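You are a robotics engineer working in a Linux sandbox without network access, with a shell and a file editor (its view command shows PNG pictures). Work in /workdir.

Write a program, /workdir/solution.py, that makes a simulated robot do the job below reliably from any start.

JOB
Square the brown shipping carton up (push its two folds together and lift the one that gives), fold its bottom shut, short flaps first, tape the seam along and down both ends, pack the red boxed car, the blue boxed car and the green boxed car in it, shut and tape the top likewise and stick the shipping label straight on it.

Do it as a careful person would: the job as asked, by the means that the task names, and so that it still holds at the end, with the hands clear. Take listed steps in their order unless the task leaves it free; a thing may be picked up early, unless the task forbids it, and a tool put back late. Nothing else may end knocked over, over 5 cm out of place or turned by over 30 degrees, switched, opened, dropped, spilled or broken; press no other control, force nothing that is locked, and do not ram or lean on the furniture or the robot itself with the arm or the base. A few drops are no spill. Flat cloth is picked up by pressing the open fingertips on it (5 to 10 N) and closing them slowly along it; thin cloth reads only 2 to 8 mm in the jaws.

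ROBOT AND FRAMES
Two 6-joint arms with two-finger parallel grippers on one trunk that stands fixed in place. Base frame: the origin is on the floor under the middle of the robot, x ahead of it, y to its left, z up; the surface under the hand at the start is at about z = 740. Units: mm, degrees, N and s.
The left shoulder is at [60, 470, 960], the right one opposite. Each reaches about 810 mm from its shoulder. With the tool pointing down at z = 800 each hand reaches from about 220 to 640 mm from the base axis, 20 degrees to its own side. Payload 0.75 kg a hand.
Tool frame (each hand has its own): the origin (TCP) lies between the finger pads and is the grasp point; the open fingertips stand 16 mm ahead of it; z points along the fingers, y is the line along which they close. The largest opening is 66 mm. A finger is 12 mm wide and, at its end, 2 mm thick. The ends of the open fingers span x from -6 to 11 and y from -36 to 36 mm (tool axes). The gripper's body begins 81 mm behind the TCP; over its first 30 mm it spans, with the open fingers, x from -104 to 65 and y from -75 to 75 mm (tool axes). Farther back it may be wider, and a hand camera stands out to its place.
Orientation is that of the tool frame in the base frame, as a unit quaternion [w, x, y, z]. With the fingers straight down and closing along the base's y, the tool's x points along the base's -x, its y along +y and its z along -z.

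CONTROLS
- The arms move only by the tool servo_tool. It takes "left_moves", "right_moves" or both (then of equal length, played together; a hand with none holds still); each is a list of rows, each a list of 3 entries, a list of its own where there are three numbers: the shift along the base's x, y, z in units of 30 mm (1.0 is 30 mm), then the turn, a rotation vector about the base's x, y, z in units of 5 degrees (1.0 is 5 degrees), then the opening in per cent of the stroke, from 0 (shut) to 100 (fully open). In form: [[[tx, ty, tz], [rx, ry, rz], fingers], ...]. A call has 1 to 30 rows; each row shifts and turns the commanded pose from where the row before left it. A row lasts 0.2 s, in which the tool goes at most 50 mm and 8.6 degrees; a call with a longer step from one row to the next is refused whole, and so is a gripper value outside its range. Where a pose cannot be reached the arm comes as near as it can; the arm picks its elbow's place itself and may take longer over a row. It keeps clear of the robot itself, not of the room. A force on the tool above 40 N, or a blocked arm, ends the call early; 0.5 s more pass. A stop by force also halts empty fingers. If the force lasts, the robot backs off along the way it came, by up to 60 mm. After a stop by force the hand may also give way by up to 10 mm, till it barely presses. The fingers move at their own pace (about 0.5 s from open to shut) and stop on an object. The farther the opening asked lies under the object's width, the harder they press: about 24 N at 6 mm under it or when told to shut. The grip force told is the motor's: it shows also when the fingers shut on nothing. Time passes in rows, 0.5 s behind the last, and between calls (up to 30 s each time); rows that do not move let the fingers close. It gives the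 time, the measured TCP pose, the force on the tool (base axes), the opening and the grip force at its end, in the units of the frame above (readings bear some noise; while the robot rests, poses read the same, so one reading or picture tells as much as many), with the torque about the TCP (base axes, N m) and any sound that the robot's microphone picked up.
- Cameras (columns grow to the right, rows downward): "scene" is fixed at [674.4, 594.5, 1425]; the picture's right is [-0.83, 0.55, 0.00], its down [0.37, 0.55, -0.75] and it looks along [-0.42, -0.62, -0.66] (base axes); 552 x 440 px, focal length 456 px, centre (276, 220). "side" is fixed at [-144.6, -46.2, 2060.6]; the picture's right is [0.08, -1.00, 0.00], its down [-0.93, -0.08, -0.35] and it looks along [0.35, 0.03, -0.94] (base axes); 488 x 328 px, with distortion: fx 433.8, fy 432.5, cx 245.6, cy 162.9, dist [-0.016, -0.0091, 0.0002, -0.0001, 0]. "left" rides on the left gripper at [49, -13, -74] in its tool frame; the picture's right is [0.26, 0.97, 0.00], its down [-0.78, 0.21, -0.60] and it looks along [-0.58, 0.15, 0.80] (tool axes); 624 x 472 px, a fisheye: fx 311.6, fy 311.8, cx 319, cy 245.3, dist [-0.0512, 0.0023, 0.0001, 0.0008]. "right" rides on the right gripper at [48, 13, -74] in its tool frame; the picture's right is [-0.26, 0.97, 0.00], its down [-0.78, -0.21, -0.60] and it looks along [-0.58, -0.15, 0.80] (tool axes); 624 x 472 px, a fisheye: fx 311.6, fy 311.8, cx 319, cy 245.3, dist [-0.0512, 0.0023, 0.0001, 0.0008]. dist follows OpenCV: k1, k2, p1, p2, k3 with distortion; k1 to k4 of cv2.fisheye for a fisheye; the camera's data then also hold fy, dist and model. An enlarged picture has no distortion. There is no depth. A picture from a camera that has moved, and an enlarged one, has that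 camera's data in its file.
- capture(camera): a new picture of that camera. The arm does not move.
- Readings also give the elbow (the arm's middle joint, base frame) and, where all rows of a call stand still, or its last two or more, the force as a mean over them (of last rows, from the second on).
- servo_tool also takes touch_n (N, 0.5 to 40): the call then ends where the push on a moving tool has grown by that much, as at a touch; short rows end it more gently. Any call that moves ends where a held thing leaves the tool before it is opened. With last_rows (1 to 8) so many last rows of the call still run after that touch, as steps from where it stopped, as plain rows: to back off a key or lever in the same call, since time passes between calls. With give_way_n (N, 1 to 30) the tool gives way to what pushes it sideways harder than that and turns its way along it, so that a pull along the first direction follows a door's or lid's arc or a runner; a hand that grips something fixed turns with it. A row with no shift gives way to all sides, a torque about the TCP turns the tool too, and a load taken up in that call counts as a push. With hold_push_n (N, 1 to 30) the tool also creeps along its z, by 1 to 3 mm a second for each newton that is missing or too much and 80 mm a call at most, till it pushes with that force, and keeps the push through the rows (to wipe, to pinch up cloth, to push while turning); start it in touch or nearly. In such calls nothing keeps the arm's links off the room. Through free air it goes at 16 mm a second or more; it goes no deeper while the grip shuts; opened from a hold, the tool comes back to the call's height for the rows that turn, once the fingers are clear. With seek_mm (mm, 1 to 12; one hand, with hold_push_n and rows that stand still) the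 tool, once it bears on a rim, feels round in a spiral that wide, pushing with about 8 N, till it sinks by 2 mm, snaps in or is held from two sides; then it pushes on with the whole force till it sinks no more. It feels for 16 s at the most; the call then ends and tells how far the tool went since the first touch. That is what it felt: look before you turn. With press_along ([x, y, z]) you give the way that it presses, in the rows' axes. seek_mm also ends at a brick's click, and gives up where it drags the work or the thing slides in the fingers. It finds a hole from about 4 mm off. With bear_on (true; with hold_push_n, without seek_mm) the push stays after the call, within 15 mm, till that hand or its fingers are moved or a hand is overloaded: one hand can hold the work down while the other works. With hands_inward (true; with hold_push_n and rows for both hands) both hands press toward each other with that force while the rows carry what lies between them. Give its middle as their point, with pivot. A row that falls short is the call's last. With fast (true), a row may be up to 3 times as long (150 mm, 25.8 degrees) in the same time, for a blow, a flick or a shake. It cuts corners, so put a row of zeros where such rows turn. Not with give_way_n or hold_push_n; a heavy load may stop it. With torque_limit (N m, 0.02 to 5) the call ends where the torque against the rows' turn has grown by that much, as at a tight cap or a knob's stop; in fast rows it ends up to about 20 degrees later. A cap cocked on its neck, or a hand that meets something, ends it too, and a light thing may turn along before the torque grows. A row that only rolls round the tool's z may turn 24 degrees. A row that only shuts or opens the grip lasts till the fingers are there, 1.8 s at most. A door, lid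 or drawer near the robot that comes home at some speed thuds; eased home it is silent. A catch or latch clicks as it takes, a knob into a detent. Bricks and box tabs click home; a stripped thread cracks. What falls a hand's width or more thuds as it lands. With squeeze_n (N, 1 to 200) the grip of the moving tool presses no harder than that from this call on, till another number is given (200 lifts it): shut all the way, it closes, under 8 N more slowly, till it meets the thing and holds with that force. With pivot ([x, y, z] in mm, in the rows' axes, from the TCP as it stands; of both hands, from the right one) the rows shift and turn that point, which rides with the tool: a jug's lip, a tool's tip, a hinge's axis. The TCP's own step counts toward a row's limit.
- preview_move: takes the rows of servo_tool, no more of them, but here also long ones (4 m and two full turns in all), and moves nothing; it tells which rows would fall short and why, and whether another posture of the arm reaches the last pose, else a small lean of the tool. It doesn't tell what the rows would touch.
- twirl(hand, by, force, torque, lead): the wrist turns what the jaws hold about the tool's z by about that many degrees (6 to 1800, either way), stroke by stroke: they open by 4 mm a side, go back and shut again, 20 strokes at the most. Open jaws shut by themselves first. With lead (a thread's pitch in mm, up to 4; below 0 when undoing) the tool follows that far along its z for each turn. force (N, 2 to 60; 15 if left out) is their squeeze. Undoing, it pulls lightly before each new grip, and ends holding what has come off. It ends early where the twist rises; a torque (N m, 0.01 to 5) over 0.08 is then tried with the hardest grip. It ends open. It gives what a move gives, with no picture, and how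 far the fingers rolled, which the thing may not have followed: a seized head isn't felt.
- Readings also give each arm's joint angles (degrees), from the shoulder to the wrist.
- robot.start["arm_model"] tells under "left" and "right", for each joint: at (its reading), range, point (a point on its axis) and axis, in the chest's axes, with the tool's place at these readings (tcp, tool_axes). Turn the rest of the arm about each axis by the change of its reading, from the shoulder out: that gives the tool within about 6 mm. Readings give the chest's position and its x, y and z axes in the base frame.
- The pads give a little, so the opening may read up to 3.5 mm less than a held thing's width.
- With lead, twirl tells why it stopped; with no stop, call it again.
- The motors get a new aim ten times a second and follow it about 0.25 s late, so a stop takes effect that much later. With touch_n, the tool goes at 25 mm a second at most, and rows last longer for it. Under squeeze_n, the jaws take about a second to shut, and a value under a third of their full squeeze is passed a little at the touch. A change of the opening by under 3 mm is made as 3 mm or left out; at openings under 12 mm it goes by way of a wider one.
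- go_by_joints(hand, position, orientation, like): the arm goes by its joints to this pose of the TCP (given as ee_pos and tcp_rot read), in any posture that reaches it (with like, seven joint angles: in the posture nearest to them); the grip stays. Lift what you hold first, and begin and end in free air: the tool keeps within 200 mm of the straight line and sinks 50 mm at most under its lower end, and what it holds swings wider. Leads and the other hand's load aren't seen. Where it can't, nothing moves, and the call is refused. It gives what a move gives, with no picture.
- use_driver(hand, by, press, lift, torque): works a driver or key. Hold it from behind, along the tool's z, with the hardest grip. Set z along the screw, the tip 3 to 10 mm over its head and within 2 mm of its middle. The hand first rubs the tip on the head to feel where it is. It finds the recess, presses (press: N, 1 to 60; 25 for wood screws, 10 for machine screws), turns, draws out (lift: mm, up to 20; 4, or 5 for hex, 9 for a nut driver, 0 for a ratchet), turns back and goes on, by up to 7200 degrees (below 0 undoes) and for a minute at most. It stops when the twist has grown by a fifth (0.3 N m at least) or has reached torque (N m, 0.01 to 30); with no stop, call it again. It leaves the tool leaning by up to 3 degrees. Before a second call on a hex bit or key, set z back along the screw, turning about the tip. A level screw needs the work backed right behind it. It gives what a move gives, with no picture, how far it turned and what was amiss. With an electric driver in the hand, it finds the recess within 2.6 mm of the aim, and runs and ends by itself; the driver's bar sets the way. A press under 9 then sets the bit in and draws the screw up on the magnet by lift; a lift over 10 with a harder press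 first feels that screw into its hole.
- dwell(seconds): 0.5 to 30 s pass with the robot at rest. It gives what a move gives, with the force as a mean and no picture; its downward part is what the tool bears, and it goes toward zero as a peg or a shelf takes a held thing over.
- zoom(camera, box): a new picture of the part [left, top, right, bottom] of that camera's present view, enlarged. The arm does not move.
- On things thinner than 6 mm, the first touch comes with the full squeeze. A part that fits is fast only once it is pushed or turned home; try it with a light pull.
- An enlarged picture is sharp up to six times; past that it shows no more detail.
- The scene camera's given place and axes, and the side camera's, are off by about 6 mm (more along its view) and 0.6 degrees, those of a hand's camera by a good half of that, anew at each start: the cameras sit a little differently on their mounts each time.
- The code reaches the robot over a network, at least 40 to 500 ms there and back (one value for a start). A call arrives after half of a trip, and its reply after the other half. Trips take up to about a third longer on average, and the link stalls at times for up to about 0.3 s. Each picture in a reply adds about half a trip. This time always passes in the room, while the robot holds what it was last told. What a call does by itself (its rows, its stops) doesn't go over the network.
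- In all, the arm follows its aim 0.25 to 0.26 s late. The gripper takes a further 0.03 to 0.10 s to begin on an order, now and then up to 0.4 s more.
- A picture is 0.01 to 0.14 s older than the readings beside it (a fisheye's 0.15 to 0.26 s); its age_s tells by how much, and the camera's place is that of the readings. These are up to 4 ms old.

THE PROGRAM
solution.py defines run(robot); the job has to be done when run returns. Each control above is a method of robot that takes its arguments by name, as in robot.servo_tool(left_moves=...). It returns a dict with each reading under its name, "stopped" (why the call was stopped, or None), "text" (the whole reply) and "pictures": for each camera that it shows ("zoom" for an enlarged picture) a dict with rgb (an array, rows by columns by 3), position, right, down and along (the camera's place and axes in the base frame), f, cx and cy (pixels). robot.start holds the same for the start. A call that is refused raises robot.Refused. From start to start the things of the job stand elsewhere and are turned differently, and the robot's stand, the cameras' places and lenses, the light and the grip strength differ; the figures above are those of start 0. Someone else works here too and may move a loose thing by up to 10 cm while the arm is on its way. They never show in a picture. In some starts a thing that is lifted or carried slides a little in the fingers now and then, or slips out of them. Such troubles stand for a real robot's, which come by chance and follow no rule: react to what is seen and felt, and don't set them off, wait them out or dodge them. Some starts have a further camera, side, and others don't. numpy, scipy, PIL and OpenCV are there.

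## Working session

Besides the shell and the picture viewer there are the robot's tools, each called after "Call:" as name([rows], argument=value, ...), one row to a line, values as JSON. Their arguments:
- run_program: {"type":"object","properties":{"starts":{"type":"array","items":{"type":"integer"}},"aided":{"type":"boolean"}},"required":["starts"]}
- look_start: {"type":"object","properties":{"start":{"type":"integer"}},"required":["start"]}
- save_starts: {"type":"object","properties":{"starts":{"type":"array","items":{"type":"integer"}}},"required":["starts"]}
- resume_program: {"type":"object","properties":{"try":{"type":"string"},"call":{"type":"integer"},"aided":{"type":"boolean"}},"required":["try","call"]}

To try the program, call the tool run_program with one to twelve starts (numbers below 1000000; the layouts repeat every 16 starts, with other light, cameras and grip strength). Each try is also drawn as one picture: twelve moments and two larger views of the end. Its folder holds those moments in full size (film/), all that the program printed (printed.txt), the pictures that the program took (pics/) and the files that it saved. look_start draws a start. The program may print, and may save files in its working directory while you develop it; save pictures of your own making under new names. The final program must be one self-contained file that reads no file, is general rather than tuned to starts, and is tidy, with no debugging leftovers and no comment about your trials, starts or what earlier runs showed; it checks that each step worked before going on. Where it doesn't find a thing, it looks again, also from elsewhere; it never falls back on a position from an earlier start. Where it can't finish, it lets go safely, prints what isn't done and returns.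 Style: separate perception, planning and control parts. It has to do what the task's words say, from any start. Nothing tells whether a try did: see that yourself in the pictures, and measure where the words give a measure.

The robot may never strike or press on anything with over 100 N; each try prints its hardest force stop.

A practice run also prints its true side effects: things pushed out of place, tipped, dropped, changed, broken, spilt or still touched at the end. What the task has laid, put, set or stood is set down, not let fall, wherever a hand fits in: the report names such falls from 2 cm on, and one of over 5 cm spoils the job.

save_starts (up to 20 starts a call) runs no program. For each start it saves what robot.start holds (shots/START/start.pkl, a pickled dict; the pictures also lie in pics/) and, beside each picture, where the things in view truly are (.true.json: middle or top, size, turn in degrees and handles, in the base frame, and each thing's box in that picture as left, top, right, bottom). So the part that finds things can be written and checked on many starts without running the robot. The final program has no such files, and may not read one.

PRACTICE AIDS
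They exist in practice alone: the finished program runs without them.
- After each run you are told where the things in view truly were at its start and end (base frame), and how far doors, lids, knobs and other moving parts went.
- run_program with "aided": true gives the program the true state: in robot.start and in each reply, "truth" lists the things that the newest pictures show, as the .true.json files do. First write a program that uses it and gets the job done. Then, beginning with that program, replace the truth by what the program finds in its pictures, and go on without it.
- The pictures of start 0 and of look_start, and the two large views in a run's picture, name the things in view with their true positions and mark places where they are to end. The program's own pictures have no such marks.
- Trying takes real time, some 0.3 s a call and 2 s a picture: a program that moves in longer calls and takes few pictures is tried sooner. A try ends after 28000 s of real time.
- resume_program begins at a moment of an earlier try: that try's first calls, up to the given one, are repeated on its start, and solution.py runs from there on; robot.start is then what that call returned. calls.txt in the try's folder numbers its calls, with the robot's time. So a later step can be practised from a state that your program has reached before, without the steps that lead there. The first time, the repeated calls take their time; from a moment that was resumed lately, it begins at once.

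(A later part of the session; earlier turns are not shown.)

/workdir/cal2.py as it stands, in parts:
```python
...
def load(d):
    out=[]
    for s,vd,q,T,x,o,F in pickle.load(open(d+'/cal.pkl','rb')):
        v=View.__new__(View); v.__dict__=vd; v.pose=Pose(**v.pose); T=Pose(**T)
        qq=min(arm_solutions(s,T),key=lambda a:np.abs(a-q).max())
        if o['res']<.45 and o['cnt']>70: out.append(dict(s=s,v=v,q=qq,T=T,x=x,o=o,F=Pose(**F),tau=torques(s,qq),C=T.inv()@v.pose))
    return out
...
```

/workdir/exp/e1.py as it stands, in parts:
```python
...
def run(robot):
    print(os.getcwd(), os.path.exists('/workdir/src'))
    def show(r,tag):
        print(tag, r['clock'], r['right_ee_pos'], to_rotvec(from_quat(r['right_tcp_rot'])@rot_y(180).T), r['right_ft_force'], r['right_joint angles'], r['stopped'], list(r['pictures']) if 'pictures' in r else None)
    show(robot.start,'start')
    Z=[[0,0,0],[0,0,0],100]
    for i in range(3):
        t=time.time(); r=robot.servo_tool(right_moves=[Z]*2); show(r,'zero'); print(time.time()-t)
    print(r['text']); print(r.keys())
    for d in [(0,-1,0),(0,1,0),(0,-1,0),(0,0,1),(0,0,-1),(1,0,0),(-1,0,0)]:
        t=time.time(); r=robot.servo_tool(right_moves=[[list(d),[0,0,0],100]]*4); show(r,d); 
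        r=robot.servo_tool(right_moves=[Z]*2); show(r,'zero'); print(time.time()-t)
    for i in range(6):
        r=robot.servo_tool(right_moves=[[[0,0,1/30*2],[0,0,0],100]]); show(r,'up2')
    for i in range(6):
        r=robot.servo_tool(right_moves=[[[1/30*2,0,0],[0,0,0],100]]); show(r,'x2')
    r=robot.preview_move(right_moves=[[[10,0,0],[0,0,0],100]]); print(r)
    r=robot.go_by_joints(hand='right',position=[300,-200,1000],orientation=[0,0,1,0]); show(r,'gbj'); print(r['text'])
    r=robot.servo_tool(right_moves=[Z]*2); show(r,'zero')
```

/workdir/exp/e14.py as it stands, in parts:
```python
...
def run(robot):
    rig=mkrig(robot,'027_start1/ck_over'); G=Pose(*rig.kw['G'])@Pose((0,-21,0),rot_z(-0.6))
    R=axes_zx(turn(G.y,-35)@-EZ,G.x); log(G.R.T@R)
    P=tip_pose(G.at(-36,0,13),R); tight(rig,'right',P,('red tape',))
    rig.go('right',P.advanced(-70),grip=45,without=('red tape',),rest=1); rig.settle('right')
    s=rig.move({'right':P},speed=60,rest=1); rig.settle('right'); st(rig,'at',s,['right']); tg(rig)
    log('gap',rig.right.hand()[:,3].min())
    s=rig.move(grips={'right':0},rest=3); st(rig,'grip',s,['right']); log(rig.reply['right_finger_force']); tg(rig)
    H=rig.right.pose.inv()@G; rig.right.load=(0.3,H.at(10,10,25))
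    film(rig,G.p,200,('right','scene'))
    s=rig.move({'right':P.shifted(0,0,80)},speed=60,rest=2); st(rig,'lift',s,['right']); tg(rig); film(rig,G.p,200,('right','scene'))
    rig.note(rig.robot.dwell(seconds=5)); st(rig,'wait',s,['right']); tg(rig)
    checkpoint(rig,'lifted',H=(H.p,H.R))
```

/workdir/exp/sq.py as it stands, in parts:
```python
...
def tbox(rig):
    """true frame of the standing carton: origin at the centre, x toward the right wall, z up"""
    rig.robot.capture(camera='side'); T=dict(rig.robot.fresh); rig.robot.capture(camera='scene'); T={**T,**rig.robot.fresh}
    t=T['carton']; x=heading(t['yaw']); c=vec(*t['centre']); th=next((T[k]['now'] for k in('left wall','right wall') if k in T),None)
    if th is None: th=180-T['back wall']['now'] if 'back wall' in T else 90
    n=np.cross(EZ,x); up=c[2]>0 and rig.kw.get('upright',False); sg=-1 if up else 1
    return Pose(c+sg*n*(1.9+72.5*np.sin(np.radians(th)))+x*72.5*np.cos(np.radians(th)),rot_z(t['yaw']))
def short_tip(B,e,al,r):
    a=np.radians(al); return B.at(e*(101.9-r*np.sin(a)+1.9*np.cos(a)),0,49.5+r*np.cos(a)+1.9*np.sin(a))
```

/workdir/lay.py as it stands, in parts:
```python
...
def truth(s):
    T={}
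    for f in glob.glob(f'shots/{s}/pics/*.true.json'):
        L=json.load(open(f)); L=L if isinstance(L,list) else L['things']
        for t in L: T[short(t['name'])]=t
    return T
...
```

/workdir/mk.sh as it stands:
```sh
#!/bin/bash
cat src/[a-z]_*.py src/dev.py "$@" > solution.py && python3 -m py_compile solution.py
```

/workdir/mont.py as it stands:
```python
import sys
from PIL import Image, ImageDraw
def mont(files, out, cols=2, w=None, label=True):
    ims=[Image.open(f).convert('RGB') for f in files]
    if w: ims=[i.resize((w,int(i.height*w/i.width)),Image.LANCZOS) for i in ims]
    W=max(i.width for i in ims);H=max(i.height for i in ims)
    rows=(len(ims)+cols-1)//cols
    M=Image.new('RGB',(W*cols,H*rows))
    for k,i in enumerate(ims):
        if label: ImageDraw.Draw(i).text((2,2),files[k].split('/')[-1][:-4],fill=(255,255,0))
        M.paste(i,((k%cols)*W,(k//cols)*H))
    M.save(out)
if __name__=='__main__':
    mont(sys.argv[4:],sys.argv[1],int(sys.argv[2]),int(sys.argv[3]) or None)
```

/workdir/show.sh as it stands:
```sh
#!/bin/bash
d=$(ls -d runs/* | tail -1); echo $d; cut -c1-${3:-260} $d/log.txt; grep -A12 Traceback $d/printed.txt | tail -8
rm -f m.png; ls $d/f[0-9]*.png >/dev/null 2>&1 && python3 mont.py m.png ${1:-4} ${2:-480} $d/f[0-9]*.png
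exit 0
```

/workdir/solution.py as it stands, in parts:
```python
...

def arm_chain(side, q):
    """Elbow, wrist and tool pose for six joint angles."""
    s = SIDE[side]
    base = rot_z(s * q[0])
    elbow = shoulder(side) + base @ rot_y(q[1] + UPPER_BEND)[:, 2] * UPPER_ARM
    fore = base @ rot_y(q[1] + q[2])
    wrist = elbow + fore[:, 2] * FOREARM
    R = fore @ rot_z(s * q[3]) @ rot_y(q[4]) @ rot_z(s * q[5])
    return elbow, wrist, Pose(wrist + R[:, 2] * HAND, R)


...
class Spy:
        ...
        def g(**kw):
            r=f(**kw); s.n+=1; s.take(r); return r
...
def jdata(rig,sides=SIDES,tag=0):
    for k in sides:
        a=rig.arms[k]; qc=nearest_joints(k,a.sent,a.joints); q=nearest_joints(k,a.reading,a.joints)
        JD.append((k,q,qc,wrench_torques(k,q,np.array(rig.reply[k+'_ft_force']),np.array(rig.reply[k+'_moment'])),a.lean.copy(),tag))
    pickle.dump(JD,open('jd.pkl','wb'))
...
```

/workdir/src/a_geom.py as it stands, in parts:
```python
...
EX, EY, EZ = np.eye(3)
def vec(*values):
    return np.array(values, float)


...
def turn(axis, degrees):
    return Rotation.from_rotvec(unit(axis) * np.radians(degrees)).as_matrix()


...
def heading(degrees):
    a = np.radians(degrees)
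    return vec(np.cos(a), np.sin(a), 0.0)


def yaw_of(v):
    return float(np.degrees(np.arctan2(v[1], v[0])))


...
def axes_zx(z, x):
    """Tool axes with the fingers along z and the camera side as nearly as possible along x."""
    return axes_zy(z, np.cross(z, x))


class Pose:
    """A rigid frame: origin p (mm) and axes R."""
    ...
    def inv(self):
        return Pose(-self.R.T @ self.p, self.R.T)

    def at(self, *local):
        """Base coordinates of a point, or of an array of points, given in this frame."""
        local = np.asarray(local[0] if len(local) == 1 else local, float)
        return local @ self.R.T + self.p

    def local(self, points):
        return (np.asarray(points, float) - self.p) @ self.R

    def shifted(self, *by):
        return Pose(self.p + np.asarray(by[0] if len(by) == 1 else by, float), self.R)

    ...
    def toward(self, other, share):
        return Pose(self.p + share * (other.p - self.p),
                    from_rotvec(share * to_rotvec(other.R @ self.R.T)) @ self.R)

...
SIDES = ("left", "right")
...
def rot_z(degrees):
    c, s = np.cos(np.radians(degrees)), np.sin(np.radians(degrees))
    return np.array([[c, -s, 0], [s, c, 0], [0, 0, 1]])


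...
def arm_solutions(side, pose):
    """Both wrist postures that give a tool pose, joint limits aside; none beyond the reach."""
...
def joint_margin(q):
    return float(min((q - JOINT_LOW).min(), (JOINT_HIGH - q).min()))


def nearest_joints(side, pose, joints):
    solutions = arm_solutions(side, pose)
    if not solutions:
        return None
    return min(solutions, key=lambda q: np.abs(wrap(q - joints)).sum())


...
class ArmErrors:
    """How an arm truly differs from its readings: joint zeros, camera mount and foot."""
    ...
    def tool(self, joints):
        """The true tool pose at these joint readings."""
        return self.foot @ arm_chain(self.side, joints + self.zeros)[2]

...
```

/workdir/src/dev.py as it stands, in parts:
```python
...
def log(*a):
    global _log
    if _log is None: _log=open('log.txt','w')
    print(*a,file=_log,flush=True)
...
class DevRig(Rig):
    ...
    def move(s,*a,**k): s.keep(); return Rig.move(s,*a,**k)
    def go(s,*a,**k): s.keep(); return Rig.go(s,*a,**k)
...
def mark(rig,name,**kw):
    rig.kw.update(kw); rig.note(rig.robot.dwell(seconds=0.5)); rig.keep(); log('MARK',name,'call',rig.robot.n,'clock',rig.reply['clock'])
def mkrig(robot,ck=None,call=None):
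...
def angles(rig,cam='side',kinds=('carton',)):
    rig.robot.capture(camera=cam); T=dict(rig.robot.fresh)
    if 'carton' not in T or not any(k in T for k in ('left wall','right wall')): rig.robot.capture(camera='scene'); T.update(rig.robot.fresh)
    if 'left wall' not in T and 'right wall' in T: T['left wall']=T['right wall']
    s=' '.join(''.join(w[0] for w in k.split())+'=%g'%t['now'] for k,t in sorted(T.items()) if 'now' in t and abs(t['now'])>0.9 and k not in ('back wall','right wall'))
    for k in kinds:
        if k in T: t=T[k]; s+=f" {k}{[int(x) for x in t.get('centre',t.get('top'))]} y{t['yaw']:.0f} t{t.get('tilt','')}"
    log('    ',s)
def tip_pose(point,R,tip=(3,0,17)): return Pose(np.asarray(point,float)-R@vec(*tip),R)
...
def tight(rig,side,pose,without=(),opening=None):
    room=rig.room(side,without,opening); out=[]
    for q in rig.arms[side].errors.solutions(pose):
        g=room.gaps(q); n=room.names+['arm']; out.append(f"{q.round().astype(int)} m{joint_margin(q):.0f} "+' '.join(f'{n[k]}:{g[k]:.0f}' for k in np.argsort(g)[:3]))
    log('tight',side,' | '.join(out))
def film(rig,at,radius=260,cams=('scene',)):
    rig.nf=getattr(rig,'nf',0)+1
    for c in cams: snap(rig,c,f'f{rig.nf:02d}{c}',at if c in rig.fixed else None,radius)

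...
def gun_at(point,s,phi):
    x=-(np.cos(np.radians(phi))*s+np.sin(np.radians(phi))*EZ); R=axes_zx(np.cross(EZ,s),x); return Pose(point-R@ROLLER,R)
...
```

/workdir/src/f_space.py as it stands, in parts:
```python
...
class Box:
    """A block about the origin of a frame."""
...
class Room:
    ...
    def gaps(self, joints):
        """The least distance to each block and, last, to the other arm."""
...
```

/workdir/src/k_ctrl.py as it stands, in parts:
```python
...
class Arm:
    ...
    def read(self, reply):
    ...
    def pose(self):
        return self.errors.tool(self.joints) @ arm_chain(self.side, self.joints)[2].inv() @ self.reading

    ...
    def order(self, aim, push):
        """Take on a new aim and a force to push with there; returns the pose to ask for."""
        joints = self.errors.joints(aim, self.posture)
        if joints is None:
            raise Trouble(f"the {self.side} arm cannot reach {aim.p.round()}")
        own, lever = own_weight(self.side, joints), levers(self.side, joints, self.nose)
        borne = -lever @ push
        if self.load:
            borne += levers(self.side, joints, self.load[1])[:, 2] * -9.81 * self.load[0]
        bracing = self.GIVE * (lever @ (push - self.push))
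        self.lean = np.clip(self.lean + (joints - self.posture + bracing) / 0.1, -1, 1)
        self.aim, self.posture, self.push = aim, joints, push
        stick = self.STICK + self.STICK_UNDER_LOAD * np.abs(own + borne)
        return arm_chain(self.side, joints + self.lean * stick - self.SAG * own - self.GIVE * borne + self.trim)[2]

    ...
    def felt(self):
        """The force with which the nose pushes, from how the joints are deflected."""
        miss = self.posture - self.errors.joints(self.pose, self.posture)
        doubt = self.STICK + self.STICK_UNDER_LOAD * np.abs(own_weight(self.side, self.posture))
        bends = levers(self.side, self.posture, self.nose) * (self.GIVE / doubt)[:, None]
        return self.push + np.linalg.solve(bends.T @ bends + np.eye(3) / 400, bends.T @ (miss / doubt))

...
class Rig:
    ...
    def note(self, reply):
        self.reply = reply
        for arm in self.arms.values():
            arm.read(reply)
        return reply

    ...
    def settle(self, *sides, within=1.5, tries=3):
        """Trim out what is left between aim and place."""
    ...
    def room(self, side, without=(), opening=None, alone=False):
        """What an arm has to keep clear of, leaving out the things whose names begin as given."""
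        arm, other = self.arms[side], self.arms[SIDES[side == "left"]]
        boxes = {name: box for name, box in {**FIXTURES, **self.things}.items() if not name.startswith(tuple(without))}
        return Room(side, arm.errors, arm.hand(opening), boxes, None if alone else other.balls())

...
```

```bash
cd /workdir; ./show.sh 4 420 230 | sed 's/array//g;s/np.float64//g'
```

```text
runs/048_start1
th105 f3.2 #96 d=204.7 (109) eL[5.4 0.2 1.5] eR[-2.7 -5.7  2.4] felt 4.1 2.5 gaps [104, 61] 
     lw=111.5 carton[349, 31, 905] y-120 t90
th124 f3.2 #98 d=160.4 (127) eL[4.6 0.6 1.6] eR[-2.2 -5.3  1.4] felt 4.2 4.6 gaps [99, 54] 
     lw=130 carton[349, 13, 895] y-125 t90
th135 f3.2 #100 d=147.6 (133) eL[-2.2  4.3  1.2] eR[3.5 6.6 1.1] felt 9.9 8.1 gaps [94, 52] 
     lw=135 carton[357, 6, 890] y-124 t90
th115 f2 #102 d=182.6 (119) eL[5.  1.5 2.9] eR[-2.2 -3.2  1.7] felt 2.3 2.9 gaps [84, 40] 
     lw=120.8 carton[349, 22, 880] y-122 t90
th102 f1 #104 d=216.1 (104) eL[3.7 1.7 3.8] eR[-0.8 -0.9  2.7] felt 4.4 3.2 gaps [71, 29] 
     lw=106.7 carton[352, 34, 866] y-118 t90
th92 f0 #106 d=238.7 (94) eL[3.6 2.4 2.6] eR[-0.2  0.7  3.2] felt 1.1 3.4 gaps [69, 27] 
     lw=96.1 carton[354, 42, 866] y-115 t90
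th40 f0 #108 d=321.0 (44) eL[2.9 2.5 3. ] eR[ 0.3 -1.  -0.1] felt -0.8 1.8 gaps [54, 23] 
     lw=92.4 carton[355, 45, 866] y-114 t90
[424.1  17.5 866. ] -114.00000000000001
tight left [17 44 72 75 92 67] m26 carton:11 green boxed car:109 blue boxed car:112 | [  17   44   72 -105  -93 -113] m12 carton:11 green boxed car:109 blue boxed car:112
tight right [ 40  11 133 141  45  15] m34 carton:10 red tape gun:83 robot:134 | [  40   11  133  -39  -51 -165] m10 carton:10 red tape gun:83 robot:134
MARK short call 117 clock 180.7
     lw=92.4 carton[355, 45, 866] y-114 t90
a0 119 [([ 0., -0., -1.]), ([0., 0., 1.])] [([-0., -0.,  0.]), ([ 3., -1.,  4.])] 204 
     lw=90 carton[357, 49, 866] y-113 t90
a8 121 [([ 2., -1., -1.]), ([0., 2., 1.])] [([ 4., -1., -2.]), ([-4., -1.,  4.])] 188 
     lbf=9 lw=89 rbf=8.9 carton[357, 47, 867] y-113 t90
a20 123 [([-4., -0., -3.]), ([-0.,  1.,  3.])] [([ 6.,  0., -3.]), ([ 0., -1.,  7.])] 163 
     lbf=16.6 lw=88 rbf=20.9 carton[357, 48, 866] y-112 t90
a40 125 [([-5., -0., -3.]), ([0., 6., 5.])] [([ 6.,  0., -5.]), ([ 31., -10.,  20.])] 127 
     ftf=1.1 lbf=38.1 lw=86.4 rbf=39.4 carton[359, 47, 866] y-111 t90
a65 127 [([-5.,  1., -1.]), ([-2.,  6.,  8.])] [([ 3., -0., -9.]), ([26., -8., 13.])] 90 
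     fbf=-1.3 lbf=64.7 lw=86.6 rbf=61.6 carton[359, 47, 866] y-111 t90
a90 129 [([-2.,  0., -1.]), ([-4.,  3.,  9.])] [([ 1.,  0., -5.]), ([26., -7.,  9.])] 50 
     bbf=-1.5 fbf=-1.5 lbf=94.4 lw=87.4 rbf=82.4 carton[358, 47, 866] y-111 t90
MARK 90 call 133 clock 192.1
rel 134 [([-2.,  0., -2.]), ([-4.,  4.,  8.])] [([ 0., -1.,  0.]), ([28., -8., 21.])] 163 
     bbf=-1.5 fbf=-1.5 ftf=1.5 lbf=51.5 lw=86.8 rbf=44.8 carton[358, 48, 866] y-111 t90
a130 136 [([ 8., -2.,  2.]), ([-4.,  2.,  7.])] [([-6., -0., -2.]), ([33., -8., 17.])] 150 
     bbf=-1.5 fbf=-1.5 ftf=1.6 lbf=128.6 lw=87.4 rbf=120.9 carton[358, 47, 866] y-112 t90
rel 140 [([-2.,  1., -1.]), ([-4.,  3.,  8.])] [([ 0., -2., -2.]), ([27., -7., 12.])] 170 
     bbf=-1.5 fbf=-1.5 lbf=70.8 lw=87.2 rbf=65.1 carton[360, 53, 866] y-111 t90
MARK end call 142 clock 202.9
     bbf=-1.5 fbf=-1.5 lbf=70.8 lw=87.2 rbf=65.1 carton[360, 53, 866] y-111 t90
```

View /workdir/m.png

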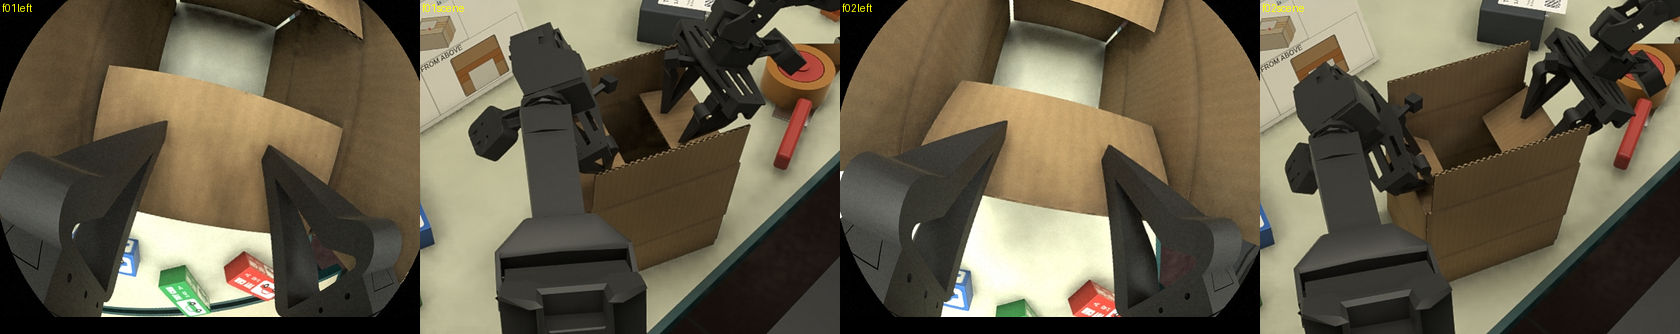

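```bash
cd /workdir; cat >> exp/sq.py <<'E'
def long_tip(B,e,al,r,x=0):
    a=np.radians(al); return B.at(x,e*(74.4-r*np.sin(a)+1.9*np.cos(a)),53.3+r*np.cos(a)+1.9*np.sin(a))
E
cat > exp/e33.py <<'E'
def run(robot):
    rig=mkrig(robot,'048_start1',142); B=tbox(rig); log(B.p,yaw_of(B.x)); rig.things['carton']=Box(B,(215,160,253))
    E={'left':-1}; tq=vec(-2.5,0,17)
    P=lambda al,r,lam: {k:tip_pose(short_tip(B,e,al,r),axes_zx(turn(B.y,e*lam)@-EZ,e*B.x),tq) for k,e in E.items()}
    N=lambda al,f: {k:f*(-e*B.x*np.cos(np.radians(al))-EZ*np.sin(np.radians(al))) for k,e in E.items()}
    def rp(tag,s): log(tag,rig.robot.n,[(B.R.T@(a.pose.p-a.aim.p)).round() for a in rig.arms.values()],[(B.R.T@a.felt()).round() for a in rig.arms.values()],s or ''); angles(rig)
    P=lambda al,r,lam: {k:tip_pose(short_tip(B,e,al,r),axes_zx(turn(B.y,e*lam)@-EZ,EZ-e*B.x),tq) for k,e in E.items()}
    s=rig.move({k:[P(60,42,30)[k],P(90,38,33)[k],P(110,33,33)[k],P(125,30,33)[k]] for k in E},pushes=N(100,8),speed=40,rest=2); rp('a125',s)
    rig.note(rig.robot.dwell(seconds=25)); rp('dwell',None)
    rig.move({k:[P(90,38,33)[k],P(60,42,33)[k],P(40,45,33)[k]] for k in E},pushes=N(0,0),speed=60,rest=2); rp('rel',s)
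    s=rig.move({k:[P(90,38,33)[k],P(120,33,28)[k],P(150,30,20)[k]] for k in E},pushes=N(120,8),speed=40,rest=2); rp('a150',s)
    rig.move({k:[P(90,38,33)[k],P(60,42,33)[k],P(20,45,33)[k]] for k in E},pushes=N(0,0),speed=60,rest=2); rp('rel',s)
    rig.move({k:a.aim.shifted(0,0,60) for k,a in rig.arms.items()})
    B=tbox(rig); E={'left':-1,'right':1}; rig.things['carton']=Box(B,(215,160,253)); tq=vec(9,0,17)
    L={'left':40,'right':18}
    P=lambda al,r: {k:tip_pose(long_tip(B,e,al,r,30),axes_zx(turn(B.x,-e*L[k])@-EZ,-e*B.y),tq) for k,e in E.items()}
    N=lambda al,f: {k:f*(-e*B.y*np.cos(np.radians(al))-EZ*np.sin(np.radians(al))) for k,e in E.items()}
    for k in SIDES: rig.arms[k].nose=tq; tight(rig,k,P(-15,55)[k]); rig.go(k,P(-15,55)[k],grip=50)
    rig.settle(*SIDES); mark(rig,'long',B=B)
    for al,f in ((0,0),(6,5),(12,8),(20,9),(30,9)):
        s=rig.move(P(al,55),pushes=N(al,f),speed=40,rest=1); rp(f'a{al}',s)
        if s: break
    film(rig,B.p,220,cams=('left','right','scene'))
E
./mk.sh exp/sq.py exp/e33.py
```

```text
(no output)
```

Call:
resume_program(try="048_start1", call=142, aided=true)

```text
start 1: the program crashed; ended at 250 s after 18 calls; force stops 0; side effects: none; picture: runs/049_start1/film.png
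truly, at the start (base frame, mm): brown shipping carton middle [495.0, 66.0, 742.0], turned -103.0 degrees; red boxed car middle [405.0, 366.0, 761.0], turned -53.0 degrees; brown shipping carton inside top [449.0, 76.0, 816.0], turned -103.0 degrees; blue boxed car middle [659.0, 246.0, 761.0], turned -18.0 degrees; green boxed car middle [543.0, 375.0, 761.0], turned -80.0 degrees; shipping label middle [643.0, -376.0, 815.0], turned -59.0 degrees; brown shipping carton left bottom flap middle [417.0, 112.0, 748.0], turned to 0.0 degrees (shut 90.0, open 0.0); brown shipping carton back bottom flap middle [375.0, -56.0, 751.0], turned to 0.0 degrees (shut 90.0, open 0.0); brown shipping carton front bottom flap middle [407.0, 86.0, 742.0], turned to 0.0 degrees (shut 90.0, open 0.0); brown shipping carton left wall middle [501.0, 93.0, 748.0], turned to 2.0 degrees (shut 90.0, open 0.0); brown shipping carton back wall middle [463.0, -75.0, 751.0], turned to 178.0 degrees (shut 90.0, open 0.0); brown shipping carton left top flap middle [585.0, 74.0, 748.0], turned to 0.0 degrees (shut 90.0, open 0.0); brown shipping carton front top flap middle [583.0, 46.0, 742.0], turned to 0.0 degrees (shut 90.0, open 0.0); brown shipping carton back top flap middle [551.0, -95.0, 751.0], turned to 0.0 degrees (shut 90.0, open 0.0)
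truly, at the end (base frame, mm): brown shipping carton middle [382.0, 88.0, 866.0], turned -107.0 degrees; red boxed car middle [405.0, 366.0, 761.0], turned -53.0 degrees; brown shipping carton inside top [453.0, 66.0, 914.0], turned -107.0 degrees; blue boxed car middle [659.0, 246.0, 761.0], turned -18.0 degrees; green boxed car middle [543.0, 375.0, 761.0], turned -80.0 degrees; shipping label middle [643.0, -376.0, 815.0], turned -59.0 degrees; brown shipping carton front bottom flap middle [381.0, 88.0, 957.0], turned to -1.4 degrees (shut 90.0, open 0.0); brown shipping carton right bottom flap middle [433.0, -3.0, 932.0], turned to 64.7 degrees (shut 90.0, open 0.0); brown shipping carton left bottom flap middle [470.0, 125.0, 919.0], turned to 84.6 degrees (shut 90.0, open 0.0); brown shipping carton right wall middle [421.0, -34.0, 866.0], turned to 87.3 degrees (shut 90.0, open 0.0); brown shipping carton back bottom flap middle [523.0, 37.0, 957.0], turned to -1.4 degrees (shut 90.0, open 0.0); brown shipping carton left wall middle [483.0, 160.0, 866.0], turned to 87.3 degrees (shut 90.0, open 0.0); brown shipping carton front top flap middle [383.0, 88.0, 776.0], turned to 0.9 degrees (shut 90.0, open 0.0); brown shipping carton back wall middle [522.0, 37.0, 866.0], turned to 92.7 degrees (shut 90.0, open 0.0); brown shipping carton right top flap middle [421.0, -34.0, 780.0], turned to 0.0 degrees (shut 90.0, open 0.0); brown shipping carton left top flap middle [483.0, 160.0, 780.0], turned to 0.0 degrees (shut 90.0, open 0.0)
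truly, parts that move: brown shipping carton left bottom flap turns from 90 (shut) to 0 (open) degrees: 0 at the start, 0 to 134.8 on the way, 84.6 at the end; brown shipping carton back bottom flap turns from 90 (shut) to 0 (open) degrees: 0 at the start, -3.1 to 0 on the way, -1.4 at the end; brown shipping carton front bottom flap turns from 90 (shut) to 0 (open) degrees: 0 at the start, -3 to 0 on the way, -1.4 at the end; brown shipping carton left wall turns from 90 (shut) to 0 (open) degrees: 2 at the start, 2 to 135 on the way, 87.3 at the end; brown shipping carton back wall turns from 90 (shut) to 0 (open) degrees: 178 at the start, 45 to 178 on the way, 92.7 at the end; brown shipping carton left top flap turns from 90 (shut) to 0 (open) degrees: 0 at the start, 0 to 0 on the way, 0 at the end; brown shipping carton front top flap turns from 90 (shut) to 0 (open) degrees: 0 at the start, 0 to 1.6 on the way, 0.9 at the end; brown shipping carton back top flap turns from 90 (shut) to 0 (open) degrees: 0 at the start, -0.5 to 0.5 on the way, 0.5 at the end
Traceback (most recent call last):
  File "solution.py", line 1147, in run
    for k in SIDES: rig.arms[k].nose=tq; tight(rig,k,P(-15,55)[k]); rig.go(k,P(-15,55)[k],grip=50)
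                                                                    ~~~~~~^^^^^^^^^^^^^^^^^^^^^^^^
  File "solution.py", line 1027, in go
    def go(s,*a,**k): s.keep(); return Rig.go(s,*a,**k)
                                       ~~~~~~^^^^^^^^^^
  File "solution.py", line 865, in go
    raise Trouble(f"the {side} arm finds no way")
<run_path>.Trouble: the right arm finds no way
```

```bash
cd /workdir; ./show.sh 4 420 230 | sed 's/array//g;s/np.float64//g'
```

```text
runs/049_start1
[428.1  23.1 866. ] -111.0
a125 145 [([-1., -2., -5.]), ([-3.,  3.,  8.])] [([-2., -0., -3.]), ([29., -9., 17.])] 
     bbf=-1.6 fbf=-1.5 ftf=1 lbf=122.1 lw=86.9 rbf=65 carton[372, 61, 867] y-107 t90
dwell 147 [([-3., -3., -9.]), ([-2.,  4., 11.])] [([-2., -2., -2.]), ([28., -9., 14.])] 
     bbf=-1.6 fbf=-1.5 ftf=1 lbf=127 lw=86.7 rbf=65 carton[373, 61, 867] y-106 t90
rel 149 [([-0., -1., -2.]), ([-2.,  4., 12.])] [([0., 1., 1.]), ([24., -8.,  7.])] 
     bbf=-1.5 fbf=-1.4 ftf=1 lbf=75.6 lw=87.3 rbf=64.9 carton[376, 54, 866] y-104 t90
a150 151 [([-13.,   2.,  -5.]), ([-2.,  4., 12.])] [([-1.,  0., -4.]), ([23., -8.,  7.])] 
     bbf=-3.1 fbf=-3 lbf=134.8 lw=86.5 rbf=64.8 carton[382, 75, 867] y-106 t90
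rel 153 [([-1., -0., -3.]), ([-2.,  4., 12.])] [([-2., -5.,  2.]), ([28., -9., 12.])] 
     bbf=-1.4 fbf=-1.4 lbf=84.6 lw=87.3 rbf=64.7 carton[382, 88, 866] y-107 t90
tight left [  68   12   99  -43   48 -104] m58 carton:11 arm:82 robot:141 | [ 68  12  99 137 -49  76] m38 carton:11 arm:82 robot:141
tight right 
  File "solution.py", line 1147, in run
    for k in SIDES: rig.arms[k].nose=tq; tight(rig,k,P(-15,55)[k]); rig.go(k,P(-15,55)[k],grip=50)
                                                                    ~~~~~~^^^^^^^^^^^^^^^^^^^^^^^^
  File "solution.py", line 1027, in go
    def go(s,*a,**k): s.keep(); return Rig.go(s,*a,**k)
                                       ~~~~~~^^^^^^^^^^
  File "solution.py", line 865, in go
    raise Trouble(f"the {side} arm finds no way")
```

```bash
cd /workdir; python3 - <<'E'
import pickle,numpy as np
np.set_printoptions(precision=1,suppress=True,linewidth=200)
f=open('runs/048_start1/states.pkl','rb')
while True:
    try: n,d=pickle.load(f)
    except EOFError: break
    a=d['arms']['right']
    if n>112: print(n,a['posture'],a['joints']-a['posture'],a['trim'],a['lean'],a['sent'][1]-a['reading'][1])
E
```

```text
113 [ 40.   10.7 133.3 140.6  45.3  15.5] [-0.1  0.8  0.1  0.5  1.2 -0.8] [ 0.1 -0.8 -0.2 -0.7 -1.3  0. ] [ 1. -1. -1. -1. -1.  1.] [ 1.7  3.6 18.2]
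114 [ 40.   10.7 133.3 140.6  45.3  15.5] [-0.  -0.2 -0.2 -0.7 -0.6 -0.5] [ 0.1 -0.8 -0.2 -0.7 -1.3  0. ] [ 1. -1. -1. -1. -1.  1.] [ 1.7  3.5 17. ]
115 [ 40.   10.7 133.3 140.6  45.3  15.5] [-0.  -0.3 -0.3 -0.7 -0.6 -0.5] [ 0.1 -0.8 -0.2 -0.7 -1.3  0.4] [1. 1. 1. 1. 1. 1.] [ 1.4  3.2 16.5]
117 [ 40.   10.7 133.3 140.6  45.3  15.5] [ 0.2 -0.1 -0.2 -0.3 -0.4 -0.2] [ 0.1 -0.8 -0.2 -0.7 -1.3  0.4] [1. 1. 1. 1. 1. 1.] [0.4 0.4 5.6]
118 [ 40.   10.7 133.3 140.6  45.3  15.5] [ 0.2 -0.1 -0.2 -0.3 -0.4 -0.2] [ 0.1 -0.8 -0.2 -0.7 -1.3  0.4] [1. 1. 1. 1. 1. 1.] [0.4 0.4 5.6]
120 [ 41.4  12.2 130.3 141.4  43.5  15.9] [ 0.  -0.2 -0.2 -0.2 -0.5 -0.3] [ 0.1 -0.8 -0.2 -0.7 -1.3  0.4] [ 1.  1. -1.  1. -1.  1.] [2.  3.6 9.1]
122 [ 42.3  11.2 127.5 137.8  36.6  20.3] [-0.1 -0.2 -0.1 -0.2 -0.6 -0.2] [ 0.1 -0.8 -0.2 -0.7 -1.3  0.4] [ 1. -1. -1. -1. -1.  1.] [-1.3  7.  20.7]
124 [ 43.9   9.6 121.1 119.5  22.   39.5] [ 0.2 -0.3 -0.3 -0.  -0.8 -0.4] [ 0.1 -0.8 -0.2 -0.7 -1.3  0.4] [ 1. -1. -1. -1. -1.  1.] [-0.2  5.5 18.8]
126 [ 47.1  12.4 106.   39.9  18.9 120.1] [-0.1 -0.6  0.3 -0.4 -1.8 -0.6] [ 0.1 -0.8 -0.2 -0.7 -1.3  0.4] [ 1.  1. -1. -1.  1.  1.] [-1.7  8.8 10.8]
128 [ 49.9  21.4  87.3   9.3  41.2 150.7] [-0.2 -0.7  0.2 -0.9 -1.8  0.1] [ 0.1 -0.8 -0.2 -0.7 -1.3  0.4] [ 1.  1. -1. -1.  1.  1.] [-2.6  7.1  7. ]
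133 [ 51.2  28.3  76.9   3.5  53.7 156. ] [ 0.1 -0.8  0.3 -0.8 -2.1  0.8] [ 0.1 -0.8 -0.2 -0.7 -1.3  0.4] [ 1.  1. -1. -1.  1.  1.] [0.1 2.  3.7]
135 [ 47.3  10.3 102.1  20.9  29.6 138.6] [ 0.  -0.2 -0.5 -1.  -1.3  0.5] [ 0.1 -0.8 -0.2 -0.7 -1.3  0.4] [-1. -1.  1.  1. -1. -1.] [ 0.4 -0.3 18.5]
139 [ 48.5  18.8 100.5  16.3  28.6 142.2] [ 0.2 -0.5  0.1 -0.8 -1.8  1.4] [ 0.1 -0.8 -0.2 -0.7 -1.3  0.4] [-1. -1.  1.  1. -1. -1.] [ 2.5 -4.   4.9]
142 [ 47.1  10.4 103.9  22.3  27.9 136.9] [ 0.1 -0.4 -0.2 -0.3 -1.7 -0.3] [ 0.1 -0.8 -0.2 -0.7 -1.3  0.4] [-1. -1.  1.  1. -1. -1.] [ 1.6 -0.3 18. ]
```

```bash
cd /workdir; cat tl.py | head -20; cat > t1.py <<'E'
from tl import *
import pickle
d=pickle.load(open('runs/029_start1/ck_up.pkl','rb'))
a=d['arms']['right']; T=ArmErrors('right',a['errors']).tool(a['joints']); t=d['truth']['red tape gun']
c,h=T.local(t['centre']),T.local(t['handles'][0]); dd=c-h
R=axes_zx(np.cross(dd,-EY),dd); R=R@rot_z(-10.25); H=Pose((c+h)/2-R@vec(-47,8.5,29),R)
print(H.p,H.R.round(2),H.inv().at(3,0,17),H.inv().at(0,0,-200))
pickle.dump((H.p,H.R),open('H.pkl','wb'))
Hi=H.inv()
def path(c,yaw,top,f0,f1):
    s=heading(yaw); c=vec(*c,740+top); P=[]
    for u,z,f in [(-116,-45,f0),(-116,0,f0),(-104,12.5,f0),(-50,12.5,(3*f0+f1)/4),(0,12.5,(f0+f1)/2),(50,12.5,(f0+3*f1)/4),(104,12.5,f1),(116,0,f1),(116,-45,min(f1,25)),(130,-45,50)]:
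        P.append(gun_at(c+s*u+z*EZ,s,f)@Hi)
    return [a.toward(b,k) for a,b in zip(P,P[1:]) for k in (0,.5)]+P[-1:]
def score(P):
    best=-99
    for q in arm_solutions('right',P[0]):
        m=99
        for p in P:
            n=nearest_joints('right',p,q)
            if n is None or np.abs(n-q).max()>70: m=-50; break
            q=n; m=min(m,joint_margin(q),q[2]-22,abs(q[4])-9)
            for pt in (p.at(0,0,-200),p.at(-80,0,-100),p.at(0,0,-100)):
                if pt[0]<215: m=min(m,(pt[2]-890)/3)
        best=max(best,m)
    return best
for top in (181,110):
  for c in [(340,-150),(340,-75),(340,0),(340,75),(410,-150),(410,-75),(410,0)]:
    print(top,c,' '.join('%d:%d'%(y,s) for y in range(-180,180,15) if (s:=max(score(path(c,y,top,f0,f1)) for f0 in (88,105,120) for f1 in (30,10,-15)))>0))
E
python3 t1.py
```

```text
import sys,glob,os,json
exec(''.join(open(f).read() for f in sorted(glob.glob('/workdir/src/[a-z]_*.py')))+open('/workdir/src/dev.py').read())
def rectify(v, frame, xr, yr, scale=2):
    xs=np.arange(xr[0],xr[1],1/scale); ys=np.arange(yr[1],yr[0],-1/scale)
    X,Y=np.meshgrid(xs,ys); P=frame.at(np.stack([X,Y,0*X],-1))
    px=v.pixels(P).astype(np.float32)
    return cv2.remap(v.rgb,px[...,0],px[...,1],cv2.INTER_CUBIC)
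def grid(ims,cols,out='m.png',w=None):
    if w: ims=[cv2.resize(i,(w,int(i.shape[0]*w/i.shape[1])),interpolation=cv2.INTER_AREA) for i in ims]
    H=max(i.shape[0] for i in ims);W=max(i.shape[1] for i in ims); rows=(len(ims)+cols-1)//cols
    M=np.zeros((H*rows,W*cols,3),np.uint8)
    for k,i in enumerate(ims): M[(k//cols)*H:(k//cols)*H+i.shape[0],(k%cols)*W:(k%cols)*W+i.shape[1]]=i
    Image.fromarray(M).save(out)
def ruled(v,F,xr,yr,scale,step=10,gamma=1):
    im=rectify(v,F,xr,yr,scale); im=(255*(im/255)**gamma).astype(np.uint8); o=im.copy()
    for x in range(int(np.ceil(xr[0]/step))*step,xr[1],step):
        X=int((x-xr[0])*scale); cv2.line(o,(X,0),(X,9999),(255,0,0) if x==0 else (0,255,255),1)
    for y in range(int(np.ceil(yr[0]/step))*step,yr[1],step):
        Y=int((yr[1]-y)*scale); cv2.line(o,(0,Y),(9999,Y),(255,0,0) if y==0 else (0,255,255),1)
    im=cv2.addWeighted(im,.75,o,.25,0)
[10.  -0.3 63.4] [[ 0.6  0.   0.8]
 [ 0.  -1.   0. ]
 [ 0.8  0.  -0.6]] [-41.6  -0.4  21.6] [-219.1   -0.8  146.5]
181 (340, -150) -180:32 -165:7 135:24 150:36 165:40
181 (340, -75) -180:10 150:29 165:35
181 (340, 0) 165:11
181 (340, 75) 
181 (410, -150) 135:26 150:42 165:22
181 (410, -75) 150:29
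181 (410, 0) 150:0
110 (340, -150) -180:20 -165:11 135:19 150:21 165:21
110 (340, -75) -180:21 -165:5 150:21 165:21
110 (340, 0) -180:3 150:2 165:21
110 (340, 75) 
110 (410, -150) -180:11 135:21 150:21 165:21
110 (410, -75) 150:21 165:21
110 (410, 0) 150:8
```

```bash
cd /workdir; python3 - <<'E'
s=open('src/k_ctrl.py').read()
s=s.replace("""        self.aim, self.posture, self.push = aim, joints, push
""","""        self.trim = self.trim * np.exp(-np.abs(joints - self.posture).max() / 25)
        self.aim, self.posture, self.push = aim, joints, push
""")
open('src/k_ctrl.py','w').write(s)
E
cat > exp/e34.py <<'E'
def run(robot):
    rig=mkrig(robot,'049_start1',154); rig.right.trim*=0
    def rp(tag,s): log(tag,rig.robot.n,[(B.R.T@(a.pose.p-a.aim.p)).round() for a in rig.arms.values()],[(B.R.T@a.felt()).round() for a in rig.arms.values()],int(rig.room('left',('carton',)).gaps(rig.left.posture)[-1]),s or ''); angles(rig)
    B=tbox(rig); E={'left':-1,'right':1}; F={'left':1,'right':-1}; rig.things['carton']=Box(B,(215,160,253)); tq=vec(-2.5,0,17)
    P=lambda al,r: {k:tip_pose(long_tip(B,F[k],al,r,e*3)+F[k]*2*B.y,axes_zx(turn(B.y,e*42)@-EZ,EZ-e*B.x),tq) for k,e in E.items()}
    N=lambda al,f: {k:f*(-e*B.y*np.cos(np.radians(al))-EZ*np.sin(np.radians(al))) for k,e in F.items()}
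    for k in SIDES: rig.arms[k].nose=tq; tight(rig,k,P(-28,62)[k],opening=0); rig.go(k,P(-28,62)[k],grip=0,rest=2)
    rig.settle(*SIDES); mark(rig,'long',B=B)
    for al,f in ((-12,0),(-5,5),(5,7),(15,8),(30,8),(50,7),(70,7),(88,7)):
        s=rig.move(P(al,55),pushes=N(max(al,20),f),speed=40,rest=1); rp(f'a{al}',s)
        if al in(15,88): film(rig,B.p,220,cams=('left','right','scene'))
        if s: break
E
./mk.sh exp/sq.py exp/e34.py
```

```text
(no output)
```

Call:
resume_program(try="049_start1", call=153, aided=true)

```text
start 1: the program crashed; ended at 241 s after 2 calls; force stops 0; side effects: none; picture: runs/050_start1/film.png
truly, at the start (base frame, mm): brown shipping carton middle [495.0, 66.0, 742.0], turned -103.0 degrees; red boxed car middle [405.0, 366.0, 761.0], turned -53.0 degrees; brown shipping carton inside top [449.0, 76.0, 816.0], turned -103.0 degrees; blue boxed car middle [659.0, 246.0, 761.0], turned -18.0 degrees; green boxed car middle [543.0, 375.0, 761.0], turned -80.0 degrees; shipping label middle [643.0, -376.0, 815.0], turned -59.0 degrees; brown shipping carton left bottom flap middle [417.0, 112.0, 748.0], turned to 0.0 degrees (shut 90.0, open 0.0); brown shipping carton back bottom flap middle [375.0, -56.0, 751.0], turned to 0.0 degrees (shut 90.0, open 0.0); brown shipping carton front bottom flap middle [407.0, 86.0, 742.0], turned to 0.0 degrees (shut 90.0, open 0.0); brown shipping carton left wall middle [501.0, 93.0, 748.0], turned to 2.0 degrees (shut 90.0, open 0.0); brown shipping carton back wall middle [463.0, -75.0, 751.0], turned to 178.0 degrees (shut 90.0, open 0.0); brown shipping carton left top flap middle [585.0, 74.0, 748.0], turned to 0.0 degrees (shut 90.0, open 0.0); brown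 shipping carton front top flap middle [583.0, 46.0, 742.0], turned to 0.0 degrees (shut 90.0, open 0.0); brown shipping carton back top flap middle [551.0, -95.0, 751.0], turned to 0.0 degrees (shut 90.0, open 0.0)
truly, at the end (base frame, mm): brown shipping carton middle [382.0, 88.0, 866.0], turned -107.0 degrees; red boxed car middle [405.0, 366.0, 761.0], turned -53.0 degrees; brown shipping carton inside top [453.0, 66.0, 914.0], turned -107.0 degrees; blue boxed car middle [659.0, 246.0, 761.0], turned -18.0 degrees; green boxed car middle [543.0, 375.0, 761.0], turned -80.0 degrees; shipping label middle [643.0, -376.0, 815.0], turned -59.0 degrees; brown shipping carton left bottom flap middle [470.0, 125.0, 919.0], turned to 84.6 degrees (shut 90.0, open 0.0); brown shipping carton front bottom flap middle [381.0, 88.0, 957.0], turned to -1.4 degrees (shut 90.0, open 0.0); brown shipping carton back bottom flap middle [523.0, 37.0, 957.0], turned to -1.4 degrees (shut 90.0, open 0.0); brown shipping carton right bottom flap middle [433.0, -3.0, 932.0], turned to 64.7 degrees (shut 90.0, open 0.0); brown shipping carton left wall middle [483.0, 160.0, 866.0], turned to 87.3 degrees (shut 90.0, open 0.0); brown shipping carton right wall middle [421.0, -34.0, 866.0], turned to 87.3 degrees (shut 90.0, open 0.0); brown shipping carton back wall middle [522.0, 37.0, 866.0], turned to 92.7 degrees (shut 90.0, open 0.0); brown shipping carton left top flap middle [483.0, 160.0, 780.0], turned to 0.0 degrees (shut 90.0, open 0.0); brown shipping carton right top flap middle [421.0, -34.0, 780.0], turned to 0.0 degrees (shut 90.0, open 0.0); brown shipping carton front top flap middle [383.0, 88.0, 776.0], turned to 0.9 degrees (shut 90.0, open 0.0)
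truly, parts that move: brown shipping carton left bottom flap turns from 90 (shut) to 0 (open) degrees: 0 at the start, 0 to 134.8 on the way, 84.6 at the end; brown shipping carton back bottom flap turns from 90 (shut) to 0 (open) degrees: 0 at the start, -3.1 to 0 on the way, -1.4 at the end; brown shipping carton front bottom flap turns from 90 (shut) to 0 (open) degrees: 0 at the start, -3 to 0 on the way, -1.4 at the end; brown shipping carton left wall turns from 90 (shut) to 0 (open) degrees: 2 at the start, 2 to 87.3 on the way, 87.3 at the end; brown shipping carton back wall turns from 90 (shut) to 0 (open) degrees: 178 at the start, 92.7 to 178 on the way, 92.7 at the end; brown shipping carton left top flap turns from 90 (shut) to 0 (open) degrees: 0 at the start, 0 to 0 on the way, 0 at the end; brown shipping carton front top flap turns from 90 (shut) to 0 (open) degrees: 0 at the start, 0 to 1 on the way, 0.9 at the end; brown shipping carton back top flap turns from 90 (shut) to 0 (open) degrees: 0 at the start, -0.5 to 0.5 on the way, 0.5 at the end
Traceback (most recent call last):
  File "solution.py", line 1137, in run
    for k in SIDES: rig.arms[k].nose=tq; tight(rig,k,P(-28,62)[k],opening=0); rig.go(k,P(-28,62)[k],grip=0,rest=2)
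                                                                              ~~~~~~^^^^^^^^^^^^^^^^^^^^^^^^^^^^^^
  File "solution.py", line 1028, in go
    def go(s,*a,**k): s.keep(); return Rig.go(s,*a,**k)
                                       ~~~~~~^^^^^^^^^^
  File "solution.py", line 866, in go
    raise Trouble(f"the {side} arm finds no way")
<run_path>.Trouble: the left arm finds no way
```

```bash
cd /workdir; ./show.sh 3 420 230 | sed 's/array//g;s/np.float64//g'
```

```text
runs/050_start1
tight left 
  File "solution.py", line 1137, in run
    for k in SIDES: rig.arms[k].nose=tq; tight(rig,k,P(-28,62)[k],opening=0); rig.go(k,P(-28,62)[k],grip=0,rest=2)
                                                                              ~~~~~~^^^^^^^^^^^^^^^^^^^^^^^^^^^^^^
  File "solution.py", line 1028, in go
    def go(s,*a,**k): s.keep(); return Rig.go(s,*a,**k)
                                       ~~~~~~^^^^^^^^^^
  File "solution.py", line 866, in go
    raise Trouble(f"the {side} arm finds no way")
```

```bash
cd /workdir; cat > dry.py <<'E'
"""kinematic dry run of solution.py's run() from a stored state: catches crashes and unreachable poses"""
import sys,os,pickle,numpy as np,traceback
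os.makedirs('/tmp/dry',exist_ok=True); src=open('/workdir/solution.py').read(); os.chdir('/tmp/dry')
if os.path.exists('states.pkl'): os.remove('states.pkl')
G={}; exec(src,G); Pose=G['Pose']
class Mock:
    class Refused(Exception): pass
    def __init__(s): s.t=0; s.rig=None
    def reply(s):
        r={'stopped':None,'text':'','clock':round(s.t,1)}
        for k,a in s.rig.arms.items():
            T=G['arm_chain'](k,a.posture)[2]
            r.update({k+'_ee_pos':T.p,k+'_tcp_rot':G['to_quat'](T.R),k+'_joint angles':np.insert(a.posture,2,0),k+'_ft_force':[0,0,0],k+'_moment':[0,0,0],k+'_opening':a.grip,k+'_finger_force':0})
        return r
    def servo_tool(s,**k):
        s.t+=.7+.2*len(k.get('left_moves',k.get('right_moves')))
        for n,a in s.rig.arms.items():
            q=a.posture; m=min(G['joint_margin'](q),q[2]-20,abs(q[4])-6); room=s.rig.room(n,('carton',)); g=room.gaps(q)
            if n+'_moves' in k and (m<2 or g.min()<3): print('  WARN t=%.0f'%s.t,n,q.round(),(room.names+['arm'])[g.argmin()],round(g.min()))
        return s.reply()
    def dwell(s,**k): return s.reply()
    def go_by_joints(s,hand,like,**k): s.rig.arms[hand].posture=np.delete(like,2); return s.reply()
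    def capture(s,**k): return {'truth':list(s.rig.robot.truth.values())}
m=Mock()
real=G['mkrig']
def mk(robot,ck=None,call=None):
    z={'stopped':None,'text':'','clock':0,'pictures':{}}
    for k in('left','right'): z.update({k+'_ee_pos':[300,0,1000],k+'_tcp_rot':[0,0,1,0],k+'_joint angles':[0]*7,k+'_ft_force':[0,0,0],k+'_opening':66})
    robot.start=z; rig=real(robot,ck,call); m.rig=rig; rig.note(m.reply()); return rig
G['mkrig']=mk
for f in('film','snap','zoomh','angles','tg'): G[f]=lambda *a,**k:None
G['log']=(lambda *a:print(*a)) if len(sys.argv)>1 else (lambda *a: print(*a) if str(a[0]).startswith(('tight','plan')) else None)
try: G['run'](m); print('dry ok',round(m.t),'s')
except Exception: print(''.join(traceback.format_exc().splitlines(True)[-7:]))
E
sed -i "s/'049_start1',154/'048_start1',142/; s/F={'left':1,'right':-1}/F={'left':-1,'right':1}/" exp/e34.py; ./mk.sh exp/sq.py exp/e34.py; python3 dry.py
```

```text
tight left [41 16 94 43 62 95] m54 carton:4 arm:111 robot:200 | [  41   16   94 -137  -64  -85] m38 carton:4 arm:111 robot:200
  File "/workdir/dry.py", line 33, in <module>
    try: G['run'](m); print('dry ok',round(m.t),'s')
         ~~~~~~~~^^^
  File "<string>", line 1137, in run
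  File "<string>", line 1028, in go
  File "<string>", line 866, in go
Trouble: the left arm finds no way
```

```bash
cd /workdir; sed -i "s/rig.right.trim\*=0/rig.right.trim*=0; rig.move({k:a.aim.advanced(-70) for k,a in rig.arms.items()})/" exp/e34.py; ./mk.sh exp/sq.py exp/e34.py; python3 dry.py
```

```text
tight left [41 16 94 43 62 95] m54 carton:4 arm:151 robot:200 | [  41   16   94 -137  -64  -85] m38 carton:4 arm:151 robot:200
tight right [ 39  37  60  24  47 132] m33 carton:6 arm:119 leaflet:196 | [  39   37   60 -156  -53  -48] m19 carton:6 arm:119 leaflet:196
dry ok 20 s
```

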